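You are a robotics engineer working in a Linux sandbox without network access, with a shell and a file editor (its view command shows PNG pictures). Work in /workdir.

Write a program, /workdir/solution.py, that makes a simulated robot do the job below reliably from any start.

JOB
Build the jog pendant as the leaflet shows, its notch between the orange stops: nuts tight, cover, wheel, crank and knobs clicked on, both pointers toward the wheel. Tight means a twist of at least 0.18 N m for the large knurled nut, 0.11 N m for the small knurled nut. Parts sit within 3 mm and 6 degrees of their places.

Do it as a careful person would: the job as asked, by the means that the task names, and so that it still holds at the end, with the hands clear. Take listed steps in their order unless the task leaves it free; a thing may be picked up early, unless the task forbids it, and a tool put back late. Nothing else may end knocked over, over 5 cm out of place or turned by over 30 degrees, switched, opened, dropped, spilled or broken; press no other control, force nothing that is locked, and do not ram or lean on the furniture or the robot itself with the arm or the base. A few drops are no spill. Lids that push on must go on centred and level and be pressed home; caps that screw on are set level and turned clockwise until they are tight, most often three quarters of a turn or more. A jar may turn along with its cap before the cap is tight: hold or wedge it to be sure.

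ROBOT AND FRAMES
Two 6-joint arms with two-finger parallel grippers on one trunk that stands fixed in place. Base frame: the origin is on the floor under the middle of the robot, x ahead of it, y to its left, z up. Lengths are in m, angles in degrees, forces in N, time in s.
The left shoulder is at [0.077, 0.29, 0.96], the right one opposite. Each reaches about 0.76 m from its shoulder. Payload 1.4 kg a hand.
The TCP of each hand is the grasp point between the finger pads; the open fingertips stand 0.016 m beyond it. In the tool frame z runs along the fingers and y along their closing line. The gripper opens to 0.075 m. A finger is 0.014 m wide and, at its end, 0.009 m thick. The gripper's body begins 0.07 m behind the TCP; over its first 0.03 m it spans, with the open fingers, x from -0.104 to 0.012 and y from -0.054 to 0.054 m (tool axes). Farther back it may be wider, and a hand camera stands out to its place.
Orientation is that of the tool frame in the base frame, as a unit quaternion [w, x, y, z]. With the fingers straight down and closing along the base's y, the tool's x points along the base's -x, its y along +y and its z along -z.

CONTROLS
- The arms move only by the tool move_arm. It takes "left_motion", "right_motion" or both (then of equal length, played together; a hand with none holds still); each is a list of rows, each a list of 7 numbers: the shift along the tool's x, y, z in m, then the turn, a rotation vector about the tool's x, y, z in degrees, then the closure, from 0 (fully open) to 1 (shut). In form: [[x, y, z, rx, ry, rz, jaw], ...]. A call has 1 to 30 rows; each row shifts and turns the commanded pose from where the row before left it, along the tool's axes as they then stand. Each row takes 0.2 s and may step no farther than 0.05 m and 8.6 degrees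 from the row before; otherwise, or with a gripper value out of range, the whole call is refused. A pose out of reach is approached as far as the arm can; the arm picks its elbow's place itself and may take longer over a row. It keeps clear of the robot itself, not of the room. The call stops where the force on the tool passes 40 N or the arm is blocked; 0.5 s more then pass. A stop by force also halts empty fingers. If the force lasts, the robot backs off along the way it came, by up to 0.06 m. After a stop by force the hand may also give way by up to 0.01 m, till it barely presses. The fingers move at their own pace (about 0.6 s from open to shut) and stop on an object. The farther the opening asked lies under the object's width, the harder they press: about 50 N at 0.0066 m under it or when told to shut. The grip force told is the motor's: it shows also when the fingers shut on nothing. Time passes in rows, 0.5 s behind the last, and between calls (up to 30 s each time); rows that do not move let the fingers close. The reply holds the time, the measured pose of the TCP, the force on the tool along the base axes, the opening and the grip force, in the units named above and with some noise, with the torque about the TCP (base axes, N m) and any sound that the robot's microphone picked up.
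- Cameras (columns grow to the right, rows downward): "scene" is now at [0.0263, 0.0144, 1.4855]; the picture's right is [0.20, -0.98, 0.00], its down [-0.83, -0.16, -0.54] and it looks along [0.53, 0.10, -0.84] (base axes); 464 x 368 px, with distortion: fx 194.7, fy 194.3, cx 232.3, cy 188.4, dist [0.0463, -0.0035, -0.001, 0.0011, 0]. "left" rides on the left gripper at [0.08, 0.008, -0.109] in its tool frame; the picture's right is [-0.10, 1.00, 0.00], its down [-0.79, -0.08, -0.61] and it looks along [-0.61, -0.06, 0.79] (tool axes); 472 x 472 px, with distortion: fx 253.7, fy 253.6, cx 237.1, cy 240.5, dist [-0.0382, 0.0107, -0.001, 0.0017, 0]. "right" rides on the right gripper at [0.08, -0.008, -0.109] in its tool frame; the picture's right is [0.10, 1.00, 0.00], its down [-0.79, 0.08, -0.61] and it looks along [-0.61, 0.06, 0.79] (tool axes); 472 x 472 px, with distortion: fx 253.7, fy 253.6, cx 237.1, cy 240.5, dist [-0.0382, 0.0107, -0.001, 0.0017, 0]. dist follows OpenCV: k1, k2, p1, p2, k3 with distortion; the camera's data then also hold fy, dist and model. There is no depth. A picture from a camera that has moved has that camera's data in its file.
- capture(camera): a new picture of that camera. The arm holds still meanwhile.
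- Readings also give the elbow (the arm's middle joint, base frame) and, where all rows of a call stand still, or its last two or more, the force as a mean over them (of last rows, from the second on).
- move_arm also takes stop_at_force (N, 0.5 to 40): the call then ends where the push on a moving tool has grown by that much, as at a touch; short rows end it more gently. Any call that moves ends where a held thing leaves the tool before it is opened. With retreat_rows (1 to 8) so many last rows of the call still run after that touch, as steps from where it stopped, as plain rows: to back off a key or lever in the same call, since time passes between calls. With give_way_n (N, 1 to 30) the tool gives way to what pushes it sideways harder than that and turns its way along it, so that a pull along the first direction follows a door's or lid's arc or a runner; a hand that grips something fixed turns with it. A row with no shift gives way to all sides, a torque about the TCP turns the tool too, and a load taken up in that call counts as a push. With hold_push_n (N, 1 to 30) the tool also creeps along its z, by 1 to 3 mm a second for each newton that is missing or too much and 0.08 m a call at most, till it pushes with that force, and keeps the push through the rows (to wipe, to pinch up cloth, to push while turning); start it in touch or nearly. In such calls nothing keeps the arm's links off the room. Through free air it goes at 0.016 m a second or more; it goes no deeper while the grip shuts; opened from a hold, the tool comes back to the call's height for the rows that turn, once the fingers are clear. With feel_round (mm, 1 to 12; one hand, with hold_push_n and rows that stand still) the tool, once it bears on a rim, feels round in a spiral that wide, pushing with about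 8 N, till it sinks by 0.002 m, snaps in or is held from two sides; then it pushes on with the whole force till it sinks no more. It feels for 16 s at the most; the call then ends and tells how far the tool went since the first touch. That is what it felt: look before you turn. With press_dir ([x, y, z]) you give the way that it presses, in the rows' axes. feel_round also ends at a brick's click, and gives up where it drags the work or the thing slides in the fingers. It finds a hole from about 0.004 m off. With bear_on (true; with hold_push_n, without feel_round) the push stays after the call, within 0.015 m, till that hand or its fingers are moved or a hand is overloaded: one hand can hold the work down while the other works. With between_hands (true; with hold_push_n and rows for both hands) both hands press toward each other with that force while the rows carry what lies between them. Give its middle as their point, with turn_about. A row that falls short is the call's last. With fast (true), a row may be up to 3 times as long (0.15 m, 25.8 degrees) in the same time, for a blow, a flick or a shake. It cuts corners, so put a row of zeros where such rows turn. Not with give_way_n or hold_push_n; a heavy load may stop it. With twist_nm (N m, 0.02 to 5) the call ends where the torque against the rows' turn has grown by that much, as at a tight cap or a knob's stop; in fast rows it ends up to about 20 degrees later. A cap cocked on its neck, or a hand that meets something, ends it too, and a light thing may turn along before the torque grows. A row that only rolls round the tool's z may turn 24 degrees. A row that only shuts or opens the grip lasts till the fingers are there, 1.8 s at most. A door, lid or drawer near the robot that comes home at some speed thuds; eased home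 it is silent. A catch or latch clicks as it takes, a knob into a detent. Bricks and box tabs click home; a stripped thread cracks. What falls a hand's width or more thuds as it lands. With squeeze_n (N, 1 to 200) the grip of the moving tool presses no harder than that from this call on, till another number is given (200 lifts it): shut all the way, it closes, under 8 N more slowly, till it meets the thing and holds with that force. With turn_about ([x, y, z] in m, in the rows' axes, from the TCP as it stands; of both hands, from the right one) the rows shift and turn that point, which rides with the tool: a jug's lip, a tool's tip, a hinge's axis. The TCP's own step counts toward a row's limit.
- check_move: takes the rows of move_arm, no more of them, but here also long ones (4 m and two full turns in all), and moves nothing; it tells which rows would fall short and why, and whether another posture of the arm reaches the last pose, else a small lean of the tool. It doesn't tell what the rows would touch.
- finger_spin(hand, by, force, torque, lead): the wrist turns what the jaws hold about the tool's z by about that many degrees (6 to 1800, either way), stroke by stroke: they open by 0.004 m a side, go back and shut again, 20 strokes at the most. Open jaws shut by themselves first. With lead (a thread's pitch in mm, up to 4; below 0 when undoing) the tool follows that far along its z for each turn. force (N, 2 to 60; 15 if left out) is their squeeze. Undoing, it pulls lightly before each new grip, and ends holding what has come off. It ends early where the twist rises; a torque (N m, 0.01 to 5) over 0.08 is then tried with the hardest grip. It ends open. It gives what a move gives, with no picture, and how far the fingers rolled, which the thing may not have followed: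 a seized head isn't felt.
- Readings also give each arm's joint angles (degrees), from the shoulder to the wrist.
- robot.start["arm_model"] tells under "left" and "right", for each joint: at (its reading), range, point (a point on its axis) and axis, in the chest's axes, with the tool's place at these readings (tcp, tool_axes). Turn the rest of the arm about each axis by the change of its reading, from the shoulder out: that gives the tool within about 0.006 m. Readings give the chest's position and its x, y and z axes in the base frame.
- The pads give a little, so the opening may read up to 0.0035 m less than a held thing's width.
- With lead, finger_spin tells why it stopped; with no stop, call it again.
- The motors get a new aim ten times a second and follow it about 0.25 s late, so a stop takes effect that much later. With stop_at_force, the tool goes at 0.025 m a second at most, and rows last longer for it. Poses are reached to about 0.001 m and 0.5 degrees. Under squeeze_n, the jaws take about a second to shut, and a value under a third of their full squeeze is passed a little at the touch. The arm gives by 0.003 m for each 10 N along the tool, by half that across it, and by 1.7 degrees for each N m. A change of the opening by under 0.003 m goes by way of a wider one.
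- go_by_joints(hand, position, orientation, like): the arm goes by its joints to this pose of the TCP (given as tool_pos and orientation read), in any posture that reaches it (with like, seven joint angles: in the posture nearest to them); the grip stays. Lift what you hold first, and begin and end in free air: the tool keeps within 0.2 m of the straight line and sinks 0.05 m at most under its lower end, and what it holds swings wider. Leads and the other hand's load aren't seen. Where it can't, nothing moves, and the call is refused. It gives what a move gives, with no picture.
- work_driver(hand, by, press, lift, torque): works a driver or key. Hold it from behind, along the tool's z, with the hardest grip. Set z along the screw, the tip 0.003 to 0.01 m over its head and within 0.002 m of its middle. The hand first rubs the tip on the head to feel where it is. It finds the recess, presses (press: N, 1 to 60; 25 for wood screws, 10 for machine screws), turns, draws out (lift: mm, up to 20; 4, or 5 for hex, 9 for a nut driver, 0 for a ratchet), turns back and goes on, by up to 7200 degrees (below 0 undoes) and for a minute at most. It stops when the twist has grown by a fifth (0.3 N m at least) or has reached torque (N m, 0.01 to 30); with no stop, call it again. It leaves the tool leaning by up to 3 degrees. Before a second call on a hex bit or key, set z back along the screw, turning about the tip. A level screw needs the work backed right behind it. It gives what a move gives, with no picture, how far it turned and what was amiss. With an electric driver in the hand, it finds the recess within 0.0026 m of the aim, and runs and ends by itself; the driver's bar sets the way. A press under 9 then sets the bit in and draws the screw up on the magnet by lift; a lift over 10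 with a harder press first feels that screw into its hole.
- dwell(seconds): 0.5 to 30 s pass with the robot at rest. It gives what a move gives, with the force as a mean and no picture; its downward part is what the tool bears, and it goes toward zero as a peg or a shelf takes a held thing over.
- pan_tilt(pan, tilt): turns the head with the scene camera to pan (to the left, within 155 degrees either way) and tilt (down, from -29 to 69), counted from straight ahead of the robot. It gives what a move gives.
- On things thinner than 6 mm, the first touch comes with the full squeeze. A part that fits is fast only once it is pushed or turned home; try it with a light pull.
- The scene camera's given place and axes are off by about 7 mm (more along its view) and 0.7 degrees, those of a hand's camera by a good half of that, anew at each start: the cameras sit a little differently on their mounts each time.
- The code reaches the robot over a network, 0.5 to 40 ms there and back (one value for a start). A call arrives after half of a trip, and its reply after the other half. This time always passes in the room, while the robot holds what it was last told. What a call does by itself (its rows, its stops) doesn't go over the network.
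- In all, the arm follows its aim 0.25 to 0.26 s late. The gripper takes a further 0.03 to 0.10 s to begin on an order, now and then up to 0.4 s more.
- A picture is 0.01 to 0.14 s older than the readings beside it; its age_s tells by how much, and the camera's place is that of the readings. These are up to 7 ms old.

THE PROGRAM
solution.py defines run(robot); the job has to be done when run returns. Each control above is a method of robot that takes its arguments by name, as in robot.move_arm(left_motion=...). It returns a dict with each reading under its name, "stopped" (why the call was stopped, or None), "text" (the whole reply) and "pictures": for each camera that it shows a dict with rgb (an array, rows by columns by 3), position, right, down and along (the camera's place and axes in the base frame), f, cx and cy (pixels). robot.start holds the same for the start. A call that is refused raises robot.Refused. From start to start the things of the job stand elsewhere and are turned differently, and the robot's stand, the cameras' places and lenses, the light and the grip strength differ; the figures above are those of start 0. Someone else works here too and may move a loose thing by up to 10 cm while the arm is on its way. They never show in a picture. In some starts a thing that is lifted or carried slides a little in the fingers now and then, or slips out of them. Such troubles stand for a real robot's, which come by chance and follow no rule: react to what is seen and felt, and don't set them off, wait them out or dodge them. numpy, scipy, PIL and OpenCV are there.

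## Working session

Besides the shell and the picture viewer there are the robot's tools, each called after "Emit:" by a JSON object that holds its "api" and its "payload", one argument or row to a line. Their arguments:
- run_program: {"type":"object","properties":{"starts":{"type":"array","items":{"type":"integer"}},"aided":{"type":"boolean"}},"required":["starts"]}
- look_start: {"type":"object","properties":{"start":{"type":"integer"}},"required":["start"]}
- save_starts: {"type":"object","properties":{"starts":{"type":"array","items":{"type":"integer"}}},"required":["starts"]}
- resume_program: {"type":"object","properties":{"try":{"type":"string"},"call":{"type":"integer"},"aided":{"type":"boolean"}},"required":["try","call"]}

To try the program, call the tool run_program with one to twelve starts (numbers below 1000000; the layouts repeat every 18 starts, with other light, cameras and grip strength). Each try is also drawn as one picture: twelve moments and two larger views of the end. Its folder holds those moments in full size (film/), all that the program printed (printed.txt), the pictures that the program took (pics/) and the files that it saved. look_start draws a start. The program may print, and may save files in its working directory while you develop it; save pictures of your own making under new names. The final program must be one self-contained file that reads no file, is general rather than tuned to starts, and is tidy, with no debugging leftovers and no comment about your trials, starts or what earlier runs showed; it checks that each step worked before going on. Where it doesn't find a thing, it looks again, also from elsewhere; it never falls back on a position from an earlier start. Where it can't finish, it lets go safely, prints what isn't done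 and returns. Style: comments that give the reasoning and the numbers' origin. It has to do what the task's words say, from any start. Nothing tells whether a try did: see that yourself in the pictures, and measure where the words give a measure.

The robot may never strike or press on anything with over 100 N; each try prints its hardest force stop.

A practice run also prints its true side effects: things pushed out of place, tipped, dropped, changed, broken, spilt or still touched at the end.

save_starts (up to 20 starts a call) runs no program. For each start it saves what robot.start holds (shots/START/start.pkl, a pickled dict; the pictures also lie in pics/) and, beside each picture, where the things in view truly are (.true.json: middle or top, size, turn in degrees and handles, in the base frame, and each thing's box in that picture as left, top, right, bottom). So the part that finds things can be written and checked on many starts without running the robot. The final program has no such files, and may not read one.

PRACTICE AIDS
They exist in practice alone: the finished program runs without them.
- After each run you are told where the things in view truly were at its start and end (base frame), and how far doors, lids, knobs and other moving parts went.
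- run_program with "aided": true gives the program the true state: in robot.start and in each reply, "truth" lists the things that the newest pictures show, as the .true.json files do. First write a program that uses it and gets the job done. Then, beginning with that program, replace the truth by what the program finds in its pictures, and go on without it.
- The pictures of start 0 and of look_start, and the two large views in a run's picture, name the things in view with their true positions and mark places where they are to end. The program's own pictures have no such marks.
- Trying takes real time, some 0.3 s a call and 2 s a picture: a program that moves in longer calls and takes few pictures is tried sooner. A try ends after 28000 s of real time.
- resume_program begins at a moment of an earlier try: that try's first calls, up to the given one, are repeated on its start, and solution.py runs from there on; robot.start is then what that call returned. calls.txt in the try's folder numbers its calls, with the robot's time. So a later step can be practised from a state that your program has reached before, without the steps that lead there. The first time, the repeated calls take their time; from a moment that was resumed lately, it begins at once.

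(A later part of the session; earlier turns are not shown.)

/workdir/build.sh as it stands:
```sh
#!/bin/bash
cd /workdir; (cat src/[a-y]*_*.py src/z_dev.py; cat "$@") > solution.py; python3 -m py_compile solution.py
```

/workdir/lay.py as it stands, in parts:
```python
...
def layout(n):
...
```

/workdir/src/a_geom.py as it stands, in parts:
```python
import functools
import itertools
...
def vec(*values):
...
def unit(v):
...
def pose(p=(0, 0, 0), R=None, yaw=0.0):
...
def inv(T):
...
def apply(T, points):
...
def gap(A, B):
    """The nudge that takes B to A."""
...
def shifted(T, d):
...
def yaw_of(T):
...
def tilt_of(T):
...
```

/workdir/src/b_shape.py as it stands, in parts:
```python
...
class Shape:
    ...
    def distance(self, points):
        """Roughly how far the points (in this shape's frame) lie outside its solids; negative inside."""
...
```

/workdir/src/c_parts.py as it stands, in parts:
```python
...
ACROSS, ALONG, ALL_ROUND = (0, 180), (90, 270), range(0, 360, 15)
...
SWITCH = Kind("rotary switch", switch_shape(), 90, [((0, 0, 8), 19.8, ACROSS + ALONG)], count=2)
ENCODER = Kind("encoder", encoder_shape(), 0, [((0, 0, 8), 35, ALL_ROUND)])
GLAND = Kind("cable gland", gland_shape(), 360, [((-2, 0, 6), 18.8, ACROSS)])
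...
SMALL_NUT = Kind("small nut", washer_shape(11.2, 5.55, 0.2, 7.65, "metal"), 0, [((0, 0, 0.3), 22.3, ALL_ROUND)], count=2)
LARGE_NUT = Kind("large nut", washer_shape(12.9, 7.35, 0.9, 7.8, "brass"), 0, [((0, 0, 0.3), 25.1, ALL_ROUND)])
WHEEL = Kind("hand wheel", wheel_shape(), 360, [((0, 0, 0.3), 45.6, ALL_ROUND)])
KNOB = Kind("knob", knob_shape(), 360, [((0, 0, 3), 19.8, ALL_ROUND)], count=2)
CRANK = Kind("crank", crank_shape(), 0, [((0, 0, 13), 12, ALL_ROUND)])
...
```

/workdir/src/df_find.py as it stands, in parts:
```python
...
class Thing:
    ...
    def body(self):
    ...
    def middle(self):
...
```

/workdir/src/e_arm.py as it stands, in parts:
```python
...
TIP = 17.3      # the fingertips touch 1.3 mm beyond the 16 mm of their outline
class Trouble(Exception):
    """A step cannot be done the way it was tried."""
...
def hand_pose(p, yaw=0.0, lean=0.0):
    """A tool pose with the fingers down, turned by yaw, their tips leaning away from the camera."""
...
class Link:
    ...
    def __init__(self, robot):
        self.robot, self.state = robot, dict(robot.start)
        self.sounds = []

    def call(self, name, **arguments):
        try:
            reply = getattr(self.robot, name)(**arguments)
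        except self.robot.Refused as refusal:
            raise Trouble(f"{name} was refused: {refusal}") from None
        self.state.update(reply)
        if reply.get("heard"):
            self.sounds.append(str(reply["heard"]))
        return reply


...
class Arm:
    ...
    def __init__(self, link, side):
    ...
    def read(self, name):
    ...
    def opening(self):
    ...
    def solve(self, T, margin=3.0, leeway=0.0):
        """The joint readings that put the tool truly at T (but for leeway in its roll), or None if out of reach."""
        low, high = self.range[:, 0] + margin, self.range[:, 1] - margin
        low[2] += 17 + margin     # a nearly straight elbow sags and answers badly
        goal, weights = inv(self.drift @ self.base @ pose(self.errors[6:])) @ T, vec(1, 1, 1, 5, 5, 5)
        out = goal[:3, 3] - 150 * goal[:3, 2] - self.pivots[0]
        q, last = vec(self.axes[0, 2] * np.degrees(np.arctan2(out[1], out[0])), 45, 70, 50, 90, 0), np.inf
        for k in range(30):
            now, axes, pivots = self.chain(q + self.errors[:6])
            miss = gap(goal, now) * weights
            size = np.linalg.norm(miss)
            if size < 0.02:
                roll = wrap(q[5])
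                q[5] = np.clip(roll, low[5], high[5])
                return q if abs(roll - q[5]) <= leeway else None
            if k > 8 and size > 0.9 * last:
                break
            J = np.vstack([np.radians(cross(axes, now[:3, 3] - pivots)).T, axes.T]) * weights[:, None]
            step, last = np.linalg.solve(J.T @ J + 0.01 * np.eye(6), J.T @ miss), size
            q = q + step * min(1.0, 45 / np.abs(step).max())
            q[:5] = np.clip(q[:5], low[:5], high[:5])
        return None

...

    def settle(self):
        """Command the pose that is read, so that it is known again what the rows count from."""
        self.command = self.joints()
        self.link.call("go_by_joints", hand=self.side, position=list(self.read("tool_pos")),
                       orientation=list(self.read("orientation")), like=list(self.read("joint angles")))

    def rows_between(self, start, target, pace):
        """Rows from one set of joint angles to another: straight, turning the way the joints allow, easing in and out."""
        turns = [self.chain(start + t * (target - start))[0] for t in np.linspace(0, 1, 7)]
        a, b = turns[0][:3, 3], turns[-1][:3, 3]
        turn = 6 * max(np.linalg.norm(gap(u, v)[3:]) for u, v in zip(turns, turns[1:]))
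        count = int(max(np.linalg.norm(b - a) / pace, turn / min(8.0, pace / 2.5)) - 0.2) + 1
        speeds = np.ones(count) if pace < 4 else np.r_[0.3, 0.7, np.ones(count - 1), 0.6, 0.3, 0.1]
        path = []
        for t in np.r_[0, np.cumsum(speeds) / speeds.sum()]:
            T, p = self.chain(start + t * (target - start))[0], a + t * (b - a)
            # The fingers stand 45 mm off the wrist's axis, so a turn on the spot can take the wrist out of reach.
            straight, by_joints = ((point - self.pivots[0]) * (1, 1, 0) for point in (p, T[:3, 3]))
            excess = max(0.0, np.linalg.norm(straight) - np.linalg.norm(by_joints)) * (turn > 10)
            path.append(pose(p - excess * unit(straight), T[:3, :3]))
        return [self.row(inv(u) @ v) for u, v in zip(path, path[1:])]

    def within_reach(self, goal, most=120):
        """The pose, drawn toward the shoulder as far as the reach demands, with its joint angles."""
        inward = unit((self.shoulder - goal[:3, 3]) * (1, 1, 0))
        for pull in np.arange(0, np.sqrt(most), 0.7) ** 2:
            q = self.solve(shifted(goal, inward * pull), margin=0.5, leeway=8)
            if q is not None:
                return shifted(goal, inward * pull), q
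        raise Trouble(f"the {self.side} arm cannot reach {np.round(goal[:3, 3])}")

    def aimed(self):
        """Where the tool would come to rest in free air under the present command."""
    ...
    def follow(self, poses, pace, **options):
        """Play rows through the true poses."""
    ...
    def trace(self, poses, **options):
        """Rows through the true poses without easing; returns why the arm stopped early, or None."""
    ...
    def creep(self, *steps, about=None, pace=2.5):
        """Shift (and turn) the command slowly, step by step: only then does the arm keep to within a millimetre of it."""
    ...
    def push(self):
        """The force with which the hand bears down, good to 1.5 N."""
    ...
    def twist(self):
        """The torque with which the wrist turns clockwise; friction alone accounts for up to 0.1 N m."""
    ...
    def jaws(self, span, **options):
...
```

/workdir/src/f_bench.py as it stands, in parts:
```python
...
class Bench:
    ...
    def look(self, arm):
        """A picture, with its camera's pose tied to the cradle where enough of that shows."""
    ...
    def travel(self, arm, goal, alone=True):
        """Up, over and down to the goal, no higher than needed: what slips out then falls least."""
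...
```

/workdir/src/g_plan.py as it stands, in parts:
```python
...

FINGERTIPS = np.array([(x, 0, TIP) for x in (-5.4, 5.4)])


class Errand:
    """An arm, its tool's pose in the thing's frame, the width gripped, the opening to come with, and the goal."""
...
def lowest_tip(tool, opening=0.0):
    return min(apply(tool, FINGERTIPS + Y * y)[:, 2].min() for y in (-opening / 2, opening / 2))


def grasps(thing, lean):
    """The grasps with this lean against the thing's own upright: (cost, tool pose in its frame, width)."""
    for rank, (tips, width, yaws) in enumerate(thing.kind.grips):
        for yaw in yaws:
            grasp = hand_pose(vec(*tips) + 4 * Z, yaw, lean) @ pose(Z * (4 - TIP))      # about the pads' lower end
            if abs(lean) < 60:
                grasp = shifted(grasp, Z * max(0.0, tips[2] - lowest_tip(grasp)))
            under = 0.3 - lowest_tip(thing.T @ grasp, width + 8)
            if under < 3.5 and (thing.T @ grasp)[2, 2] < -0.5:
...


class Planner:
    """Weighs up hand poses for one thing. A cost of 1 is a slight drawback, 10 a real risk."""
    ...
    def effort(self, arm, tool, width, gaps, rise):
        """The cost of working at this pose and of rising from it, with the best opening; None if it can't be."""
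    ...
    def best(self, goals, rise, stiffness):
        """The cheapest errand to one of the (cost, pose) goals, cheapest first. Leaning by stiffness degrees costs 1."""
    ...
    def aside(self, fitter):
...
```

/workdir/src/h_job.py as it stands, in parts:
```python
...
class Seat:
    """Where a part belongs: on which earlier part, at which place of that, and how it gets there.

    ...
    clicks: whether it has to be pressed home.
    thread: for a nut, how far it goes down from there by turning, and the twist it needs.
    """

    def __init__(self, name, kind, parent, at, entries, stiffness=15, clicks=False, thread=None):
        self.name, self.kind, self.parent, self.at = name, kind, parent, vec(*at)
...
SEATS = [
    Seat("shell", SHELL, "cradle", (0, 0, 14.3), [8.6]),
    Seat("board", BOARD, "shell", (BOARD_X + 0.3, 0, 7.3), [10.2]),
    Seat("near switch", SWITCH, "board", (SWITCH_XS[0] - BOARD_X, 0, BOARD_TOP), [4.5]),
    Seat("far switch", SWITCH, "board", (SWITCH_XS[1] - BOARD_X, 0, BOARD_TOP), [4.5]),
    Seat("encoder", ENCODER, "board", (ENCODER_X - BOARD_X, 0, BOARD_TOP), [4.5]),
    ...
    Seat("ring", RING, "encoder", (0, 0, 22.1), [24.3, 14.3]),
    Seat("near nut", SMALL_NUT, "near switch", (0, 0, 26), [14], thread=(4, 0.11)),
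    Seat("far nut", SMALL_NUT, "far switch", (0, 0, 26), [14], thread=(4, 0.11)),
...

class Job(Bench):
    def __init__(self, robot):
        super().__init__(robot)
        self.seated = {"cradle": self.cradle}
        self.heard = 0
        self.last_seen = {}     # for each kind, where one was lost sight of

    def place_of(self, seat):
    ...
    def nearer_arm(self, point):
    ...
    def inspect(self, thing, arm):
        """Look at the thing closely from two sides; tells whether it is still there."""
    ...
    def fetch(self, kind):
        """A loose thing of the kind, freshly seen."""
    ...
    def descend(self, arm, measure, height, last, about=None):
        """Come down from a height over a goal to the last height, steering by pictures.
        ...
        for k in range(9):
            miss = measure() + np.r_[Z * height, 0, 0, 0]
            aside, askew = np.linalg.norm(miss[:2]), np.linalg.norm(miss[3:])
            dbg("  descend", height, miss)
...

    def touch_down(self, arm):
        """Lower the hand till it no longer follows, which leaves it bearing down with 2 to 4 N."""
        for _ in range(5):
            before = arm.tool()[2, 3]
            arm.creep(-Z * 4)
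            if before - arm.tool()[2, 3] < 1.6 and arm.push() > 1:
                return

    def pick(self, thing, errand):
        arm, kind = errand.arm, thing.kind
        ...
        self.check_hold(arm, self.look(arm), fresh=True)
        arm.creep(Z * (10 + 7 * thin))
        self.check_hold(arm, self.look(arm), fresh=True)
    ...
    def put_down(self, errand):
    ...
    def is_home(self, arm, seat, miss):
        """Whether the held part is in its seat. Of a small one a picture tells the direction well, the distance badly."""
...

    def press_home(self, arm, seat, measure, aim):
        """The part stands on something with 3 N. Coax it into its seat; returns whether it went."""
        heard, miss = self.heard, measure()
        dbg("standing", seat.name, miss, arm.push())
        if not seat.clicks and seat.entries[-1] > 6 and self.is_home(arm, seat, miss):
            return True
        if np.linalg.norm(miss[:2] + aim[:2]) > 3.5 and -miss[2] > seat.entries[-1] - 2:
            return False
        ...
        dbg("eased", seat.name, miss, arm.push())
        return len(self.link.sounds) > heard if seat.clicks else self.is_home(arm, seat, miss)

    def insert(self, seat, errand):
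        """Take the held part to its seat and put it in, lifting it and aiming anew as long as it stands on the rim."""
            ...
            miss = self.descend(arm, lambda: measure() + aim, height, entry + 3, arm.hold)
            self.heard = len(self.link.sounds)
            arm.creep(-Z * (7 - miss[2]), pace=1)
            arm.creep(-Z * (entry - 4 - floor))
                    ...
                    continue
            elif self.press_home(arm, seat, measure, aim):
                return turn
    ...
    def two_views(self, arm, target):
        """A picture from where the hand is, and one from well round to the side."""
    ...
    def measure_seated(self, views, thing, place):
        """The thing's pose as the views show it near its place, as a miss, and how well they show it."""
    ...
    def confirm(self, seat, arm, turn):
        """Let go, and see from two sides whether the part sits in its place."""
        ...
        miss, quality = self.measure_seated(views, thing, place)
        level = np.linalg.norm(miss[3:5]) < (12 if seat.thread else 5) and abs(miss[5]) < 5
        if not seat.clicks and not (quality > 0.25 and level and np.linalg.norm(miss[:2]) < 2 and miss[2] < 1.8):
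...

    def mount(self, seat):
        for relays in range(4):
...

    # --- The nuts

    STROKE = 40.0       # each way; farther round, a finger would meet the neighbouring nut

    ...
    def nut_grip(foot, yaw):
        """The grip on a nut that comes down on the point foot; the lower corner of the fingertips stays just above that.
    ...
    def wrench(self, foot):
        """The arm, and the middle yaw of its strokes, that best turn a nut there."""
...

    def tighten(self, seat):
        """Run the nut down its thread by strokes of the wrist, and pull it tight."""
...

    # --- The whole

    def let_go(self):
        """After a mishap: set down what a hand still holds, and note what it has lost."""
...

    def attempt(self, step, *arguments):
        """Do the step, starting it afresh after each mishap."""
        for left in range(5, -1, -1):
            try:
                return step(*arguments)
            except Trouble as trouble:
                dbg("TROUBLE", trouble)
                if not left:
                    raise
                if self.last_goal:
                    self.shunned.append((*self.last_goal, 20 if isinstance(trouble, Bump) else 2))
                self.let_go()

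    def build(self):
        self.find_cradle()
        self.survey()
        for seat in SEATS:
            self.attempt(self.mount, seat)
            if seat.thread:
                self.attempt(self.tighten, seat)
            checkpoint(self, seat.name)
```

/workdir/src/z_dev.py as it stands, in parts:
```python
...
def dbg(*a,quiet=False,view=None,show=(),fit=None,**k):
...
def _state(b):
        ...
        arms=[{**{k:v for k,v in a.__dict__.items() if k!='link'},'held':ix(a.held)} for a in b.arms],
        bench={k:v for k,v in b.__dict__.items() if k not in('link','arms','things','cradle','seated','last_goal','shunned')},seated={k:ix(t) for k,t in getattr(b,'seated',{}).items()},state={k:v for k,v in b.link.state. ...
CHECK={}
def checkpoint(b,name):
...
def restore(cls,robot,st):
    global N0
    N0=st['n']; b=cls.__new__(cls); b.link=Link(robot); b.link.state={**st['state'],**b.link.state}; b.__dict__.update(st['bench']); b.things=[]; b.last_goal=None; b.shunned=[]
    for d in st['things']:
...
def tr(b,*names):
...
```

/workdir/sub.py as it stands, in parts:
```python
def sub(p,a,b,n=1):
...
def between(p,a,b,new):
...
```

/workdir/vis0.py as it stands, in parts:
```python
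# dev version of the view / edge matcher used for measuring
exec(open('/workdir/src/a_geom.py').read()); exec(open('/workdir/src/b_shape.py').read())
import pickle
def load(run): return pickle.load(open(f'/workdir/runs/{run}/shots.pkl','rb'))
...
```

```bash
cd /workdir && python3 - <<'E'
from sub import *
# arm
sub('e_arm.py','''        self.sounds = []
''','''        self.clicks = 0     # how many parts are clicked on, by the sounds so far
''')
sub('e_arm.py','''        if reply.get("heard"):
            self.sounds.append(str(reply["heard"]))
''','''        heard = str(reply.get("heard"))
        self.clicks += heard.count("snap") - heard.count("pop")
''')
sub('e_arm.py','''        low[2] += 17 + margin     # a nearly straight elbow sags and answers badly
''','''        # A nearly straight elbow sags and answers badly; one bent by 150 degrees brings the hand against the body.
        low[2], high[2] = low[2] + 17 + margin, 143 - margin
''')
between('e_arm.py','''    def settle(self):''','''    def rows_between''','''    def settle(self):
        """Command the pose that is read, so that it is known again what the rows count from."""
        with contextlib.suppress(Trouble):      # if that is refused, the last command stands
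            joints = self.joints()
            self.link.call("go_by_joints", hand=self.side, position=list(self.read("tool_pos")),
                           orientation=list(self.read("orientation")), like=list(self.read("joint angles")))
            self.command = joints

''')
sub('a_geom.py','import functools','import contextlib\nimport functools')
between('e_arm.py','''        """The pose, drawn toward the shoulder''','''        for pull in''','''        """The pose, drawn toward the middle of the arm's reach as far as needed, with its joint angles."""
        inward = (self.shoulder - goal[:3, 3]) * (1, 1, 0)
        inward = unit(inward) * np.sign(np.linalg.norm(inward) - 350)
''')
sub('g_plan.py','''FINGERTIPS = np.array([(x, 0, TIP) for x in (-5.4, 5.4)])


''','')
between('g_plan.py','''    return min(apply(tool, FINGERTIPS''','''

def grasps''','''    return apply(tool, [(x, side * (opening / 2 + 9), TIP) for x in (-7, 7) for side in (-1, 1)])[:, 2].min()
''')
sub('c_parts.py','[((0, 0, 8), 35, ALL_ROUND)]','[((0, 0, 10.5), 35, ALL_ROUND)]')
# job
sub('h_job.py','''        self.heard = 0
''','''        self.turned = {}        # for each nut, how far the hand has turned it
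        self.tight = set()
''')
between('h_job.py','''    def touch_down''','''    def pick''','''    def touch_down(self, arm):
        """Lower the hand till it no longer follows and bears down with more than the joints' friction accounts for."""
        for _ in range(6):
            before = arm.tool()[2, 3]
            arm.creep(-Z * 4)
            if before - arm.tool()[2, 3] < 1.6 and arm.push() > 3:
                return

''')
sub('h_job.py','''arm.creep(Z * (10 + 7 * thin))''','''arm.creep(Z * (10 + 9 * thin))''')
sub('h_job.py','''    def press_home(self, arm, seat, measure, aim):''','''    def press_home(self, arm, seat, measure, aim, clicks):''')
sub('h_job.py','''        heard, miss = self.heard, measure()
''','''        miss = measure()
''')
sub('h_job.py','''        if not seat.clicks and seat.entries[-1] > 6 and self.is_home(arm, seat, miss):
            return True
''','''        if self.link.clicks > clicks if seat.clicks else seat.entries[-1] > 6 and self.is_home(arm, seat, miss):
            return True
''')
sub('h_job.py','''len(self.link.sounds) == heard and arm.push() < 32 and pressed[2] > -75 \\
                and miss[2] > 2.5 - seat.entries[-1]:''','''self.link.clicks <= clicks and arm.push() < 17 and pressed[2] > -40 \\
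                and miss[2] > 2.5 - seat.entries[-1]:''')
sub('h_job.py','''return len(self.link.sounds) > heard if seat.clicks''','''return self.link.clicks > clicks if seat.clicks''')
sub('h_job.py','''            self.heard = len(self.link.sounds)
''','''            clicks = self.link.clicks
''')
sub('h_job.py','self.press_home(arm, seat, measure, aim):','self.press_home(arm, seat, measure, aim, clicks):')
between('h_job.py','''    def mount(self, seat):''','''    # --- The nuts''','''    def neighbours(self, thing):
        """The loose parts that lie on the thing, and those that lie within a finger's room of it."""
        riders, beside = [], []
        for other in self.things:
            if other is not thing and other.kind.grips and not other.fixed:
                skin = apply(other.T, other.kind.skin)
                gaps = [thing.kind.shape.distance(apply(inv(thing.T), skin - Z * drop)).min() for drop in (0, 3, 6, 10)]
                if min(gaps) < 0 and other.middle[2] > max(thing.middle[2], other.kind.middle[2]) + 1.5:
                    riders.append(other)
                elif gaps[0] < 25:
                    beside.append(other)
        return riders, beside

    def shift(self, thing, errand):
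        dbg("relay", thing.kind.name, errand.arm.side, errand.cost, errand.goal[:3, 3], yaw_of(errand.goal))
        self.pick(thing, errand)
        self.put_down(errand)

    def clear_away(self, things):
        """Take one of the things to a free place; tells whether that changed anything."""
        for thing in things:
            if not self.inspect(thing, self.nearer_arm(thing.middle)):
                return True
            errand = Planner(self, thing).aside(self.arms[0])
            if errand:
                self.shift(thing, errand)
                return True
        return False

    def mount(self, seat):
        """Fit one part. Where no grasp suits both ends of its way, it is first laid down somewhere handier."""
        for relays in range(6):
            thing = self.fetch(seat.kind)
            riders, beside = self.neighbours(thing)
            if self.clear_away(riders):
                continue
            planner, place = Planner(self, thing), self.place_of(seat)
            goals = [(0, place @ pose(yaw=yaw)) for yaw in range(0, 360, seat.kind.turn or 15)]
            errand = planner.best(goals, seat.entries[0] + 12, seat.stiffness)
            dbg("direct", errand and errand.cost)
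            if errand is None or errand.cost > seat.patience + 6 * relays:
                detour = planner.aside(self.nearer_arm(place[:3, 3]))
                if detour and (errand is None or detour.cost + 2 < errand.cost):
                    self.shift(thing, detour)
                    continue
            if errand:
                dbg("errand", seat.name, errand.arm.side, errand.cost, "yaw", yaw_of(thing.T @ errand.grasp @ pose(yaw=180)), "lean", 180 - tilt_of(errand.grasp), "open", errand.opening)
                self.pick(thing, errand)
                self.confirm(seat, errand.arm, self.insert(seat, errand))
                return
            if not self.clear_away(beside):
                break
        raise Trouble(f"no arm can take the {seat.kind.name} to its place")

''')
sub('h_job.py','''    thread: for a nut, how far it goes down from there by turning, and the twist it needs.
''','''    twist: for a nut, the torque (N m) that makes it tight.
    patience: the cost of going there directly above which the part is rather laid down on the way.
''')
between('h_job.py','''    def __init__(self, name, kind, parent, at''','''

SEATS''','''    def __init__(self, name, kind, parent, at, entries, stiffness=15, clicks=False, twist=None, patience=4):
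        self.name, self.kind, self.parent, self.at = name, kind, parent, vec(*at)
        self.entries, self.stiffness, self.clicks, self.twist, self.patience = entries, stiffness, clicks, twist, patience
''')
between('h_job.py','''    Seat("near nut"''','''

class Job''','''    Seat("near nut", SMALL_NUT, "near switch", (0, 0, 25.3), [14.5], twist=0.11),
    Seat("far nut", SMALL_NUT, "far switch", (0, 0, 25.3), [14.5], twist=0.11),
    Seat("large nut", LARGE_NUT, "encoder", (0, 0, 31.1), [14.8], twist=0.18),
    Seat("wheel", WHEEL, "encoder", (0, 0, 37), [9], 10, clicks=True),
    Seat("near knob", KNOB, "near switch", (0, 0, 31.2), [8.8], 10, clicks=True),
    Seat("far knob", KNOB, "far switch", (0, 0, 31.2), [8.8], 10, clicks=True),
    Seat("crank", CRANK, "wheel", (0, -15, 5.7), [8], 25, clicks=True, patience=20),    # it is hard to stand it up
]
''')
sub('h_job.py','(12 if seat.thread else 5)','(12 if seat.twist else 5)')
between('h_job.py','''    def tighten(self, seat):''','''    # --- The whole''','''    def stroke(self, arm, nut, foot, yaws, squeeze, twist):
        """Grip the nut, turn it through the yaws and let go; returns the last yaw, and whether the twist ended it."""
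        width = 2 * nut.kind.radius
        arm.jaws(0, squeeze_n=squeeze)
        if abs(arm.opening() - width) > 3:
            raise Trouble(f"the fingers did not get the {nut.kind.name}")
        stopped = arm.trace([self.nut_grip(foot, yaw) for yaw in yaws[1:]], twist_nm=twist)
        yaw = yaw_of(arm.aimed() @ pose(yaw=180))
        dbg("stroke", squeeze, yaws[0] - yaw, "twist", arm.twist(), vec(*arm.read("contact_force")), arm.opening(), stopped and stopped[:60], tr(self, "nut"))
        arm.jaws(width + 8, squeeze_n=200)
        return yaw, "torque" in str(stopped)

    def tighten(self, seat):
        """Run the nut down its thread by strokes of the wrist, and pull it tight."""
        nut, foot = self.seated[seat.name], self.place_of(seat)[:3, 3] - Z * self.THREAD
        (arm, middle), trim, stops = self.wrench(foot), np.zeros(3), 0
        yaw = middle + self.STROKE

        def measure():
            self.look(arm)
            return gap(self.nut_grip(foot, yaw), arm.tool())

        arm.jaws(2 * nut.kind.radius + 8, squeeze_n=200)
        self.travel(arm, shifted(self.nut_grip(foot, yaw), Z * 25))
        self.descend(arm, measure, 25, 15)
        arm.creep(-Z * 15)
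        for _ in range(32):
            turned = self.turned.get(seat.name, 0)
            nut.T = shifted(self.place_of(seat), -Z * min(self.THREAD, turned / 400))
            # The last part is turned slowly, since the arm runs on for 0.3 s after a stop, and too much twist
            # would wrench the cover off. The pads then need 1 N of squeeze for each 0.011 N m, and some to spare.
            last = turned > 1000 or stops
            yaws = middle + (np.linspace(30, -30, 31) if last else np.linspace(self.STROKE, -self.STROKE, 11))
            if abs(yaw - yaws[0]) > 1:
                arm.trace([self.nut_grip(foot + trim, yaw + share * (yaws[0] - yaw))
                           for share in (0.1, 0.3, 0.55, 0.78, 0.93, 1)], fast=True)
            yaw = yaws[0]
            for _ in range(3):
                miss = measure()[:3]
                dbg("  nut miss", miss, trim, arm.push())
                trim = np.clip(trim + 0.3 * miss, -4, 4)
                if np.linalg.norm(miss) < (3 if last else 4.5):
                    break
                arm.follow([self.nut_grip(foot + trim + share * miss, yaw) for share in (0.7, 0)], 2.5)
            yaw, stopped = self.stroke(arm, nut, foot + trim, yaws, 90 * seat.twist + 15 if last else 15, seat.twist + 0.03)
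            self.turned[seat.name] = turned + yaws[0] - yaw
            # It is tight when a fresh grip meets the twist at once. Before its three turns that is doubted longer.
            stops = stops + 1 if stopped and yaws[0] - yaw < 25 else int(stopped)
            if stops >= (2 if turned > 1050 else 4):
                break
        else:
            raise Trouble(f"the {seat.name} does not get tight")
        arm.creep(Z * 22)
        down = shifted(self.place_of(seat), -Z * self.THREAD)
        miss, quality = self.measure_seated(self.two_views(arm, foot), nut, down)
        nut.T = down
        if quality > 0.25 and miss[2] > 2:
            raise Trouble(f"the {seat.name} is not down")
        self.tight.add(seat.name)

    # --- A cover that has sprung off

    def reclick(self):
        """Square the cover with the shell by gripping both at once, and press it on with the shut fingers."""
        cover, clicks = self.seated["cover"], self.link.clicks
        planner = Planner(self, cover)

        def visit(grasps, width, opening):
            efforts = [(planner.effort(arm, cover.T @ grasp, width, (2,), 40), arm, cover.T @ grasp)
                       for grasp in grasps for arm in self.arms]
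            efforts = [(effort[0], arm, tool) for effort, arm, tool in efforts if effort]
            if not efforts:
                raise Trouble("no arm can press the cover on again")
            arm, tool = min(efforts, key=lambda effort: effort[0])[1:]
            arm.jaws(opening, squeeze_n=200)
            self.travel(arm, shifted(tool, Z * 30))
            self.descend(arm, lambda: self.look(arm) and gap(tool, arm.tool()), 30, 22)
            arm.creep(-Z * 22)
            return arm

        for x in (-30, 30):
            arm = visit([hand_pose((x, 0, -6), 0, lean) @ pose(-Z * TIP) for lean in (0, 15, 30)], 58, 70)
            arm.jaws(0, squeeze_n=20)
            arm.jaws(70, squeeze_n=200)
        for xs in ((10, -27), (-27, -64)):
            arm = visit([hand_pose((x, y, 14), yaw, lean) @ pose(-Z * TIP) for x in xs for y in (-22, 0, 22)
                         for yaw in (-90, -45, 0, 45, 90) for lean in (0, 15)], 0, 0)
            arm.creep(-Z * 25)
            arm.creep(Z * 35)
            if self.link.clicks > clicks:
                return
        raise Trouble("the cover does not click on again")

''')
sub('h_job.py','''    STROKE = 40.0 ''','''    THREAD = 3.0        # a nut slides down to this far above its end, and the pitch is 1 mm
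    STROKE = 40.0 ''')
between('h_job.py','''    def attempt(self''',None,'''    def attempt(self, step, *arguments):
        """Do the step, starting it afresh after each mishap."""
        for left in range(6, -1, -1):
            try:
                if left < 6:
                    self.let_go()
                return step(*arguments)
            except Trouble as trouble:
                dbg("TROUBLE", trouble)
                if not left:
                    raise
                if self.last_goal:
                    self.shunned.append((*self.last_goal, 20 if isinstance(trouble, Bump) else 2))

    def sprung(self):
        """Whether fewer parts are clicked on than have been."""
        return self.link.clicks < sum(seat.clicks for seat in SEATS if seat.name in self.seated)

    def build(self):
        if self.room is None:
            self.attempt(self.find_cradle)
            self.attempt(self.survey)
        for seat in SEATS:
            if seat.name not in self.seated:
                self.attempt(self.mount, seat)
                checkpoint(self, seat.name + " on")
            if seat.twist and seat.name not in self.tight:
                self.attempt(self.tighten, seat)
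            if self.sprung():
                self.attempt(self.reclick)
            dbg("DONE", seat.name, self.link.clicks, tr(self, "nut", "cover", "knob", "wheel", "crank"))
''')
sub('z_dev.py',"state={k:v for k,v in b.link.state.items()","clicks=b.link.clicks,state={k:v for k,v in b.link.state.items()")
sub('z_dev.py',"b.last_goal=None; b.shunned=[]","b.last_goal=None; b.shunned=[]; b.link.clicks=st.get('clicks',0); b.__dict__.setdefault('turned',{}); b.__dict__.setdefault('tight',set())")
E
cat > t_plan.py <<'E'
# offline dry run of the planner over the layouts
from dev import *
from lay import layout
import pickle,sys,time
class L: state={}; clicks=0
def job(n):
    st=pickle.load(open('runs/023_start5/rec.pkl','rb'))['check']['shell']
    TR=layout(n); C={0:(.45,.08),1:(.45,.03),4:(.45,.03),5:(.4,.13),8:(.4,.08),9:(.4,.13),11:(.4,.18)}.get(n)
    fs=sorted(glob.glob(f'runs/0[12]*_start{n}/rec.pkl'))
    for f in fs[::-1]:
        R=pickle.load(open(f,'rb')); ck=R.get('check',{})
        if 'shell' in ck or 'survey' in ck: return (ck.get('survey') or ck['shell']),f
    return None,None
if __name__=='__main__':
  for n in range(18):
    st,f=job(n); print(n,f,st and len(st['things']),st and list(st['bench']))
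E
python3 t_plan.py | cut -c1-150
```

```text
0 runs/012_start0/rec.pkl 19 ['room', 'mat']
1 runs/023_start1/rec.pkl 19 ['room', 'mat', 'edges', 'heard', 'last_seen']
2 None None None
3 runs/023_start3/rec.pkl 18 ['room', 'mat', 'edges', 'heard', 'last_seen']
4 None None None
5 runs/023_start5/rec.pkl 19 ['room', 'mat', 'edges', 'heard', 'last_seen']
6 None None None
7 runs/013_start7/rec.pkl 14 ['room', 'mat']
8 None None None
9 None None None
10 None None None
11 None None None
12 None None None
13 runs/023_start13/rec.pkl 18 ['room', 'mat', 'edges', 'heard', 'last_seen']
14 None None None
15 None None None
16 runs/022_start16/rec.pkl 18 ['room', 'mat', 'heard', 'last_seen']
17 None None None
```

```bash
cd /workdir && cat build.sh && wc -l src/*.py
```

```text
#!/bin/bash
cd /workdir; (cat src/[a-y]*_*.py src/z_dev.py; cat "$@") > solution.py; python3 -m py_compile solution.py
    92 src/a_geom.py
   131 src/b_shape.py
   229 src/c_parts.py
   225 src/d_view.py
   273 src/df_find.py
   334 src/e_arm.py
   242 src/f_bench.py
   110 src/g_plan.py
   560 src/h_job.py
    71 src/z_dev.py
  2267 total
```

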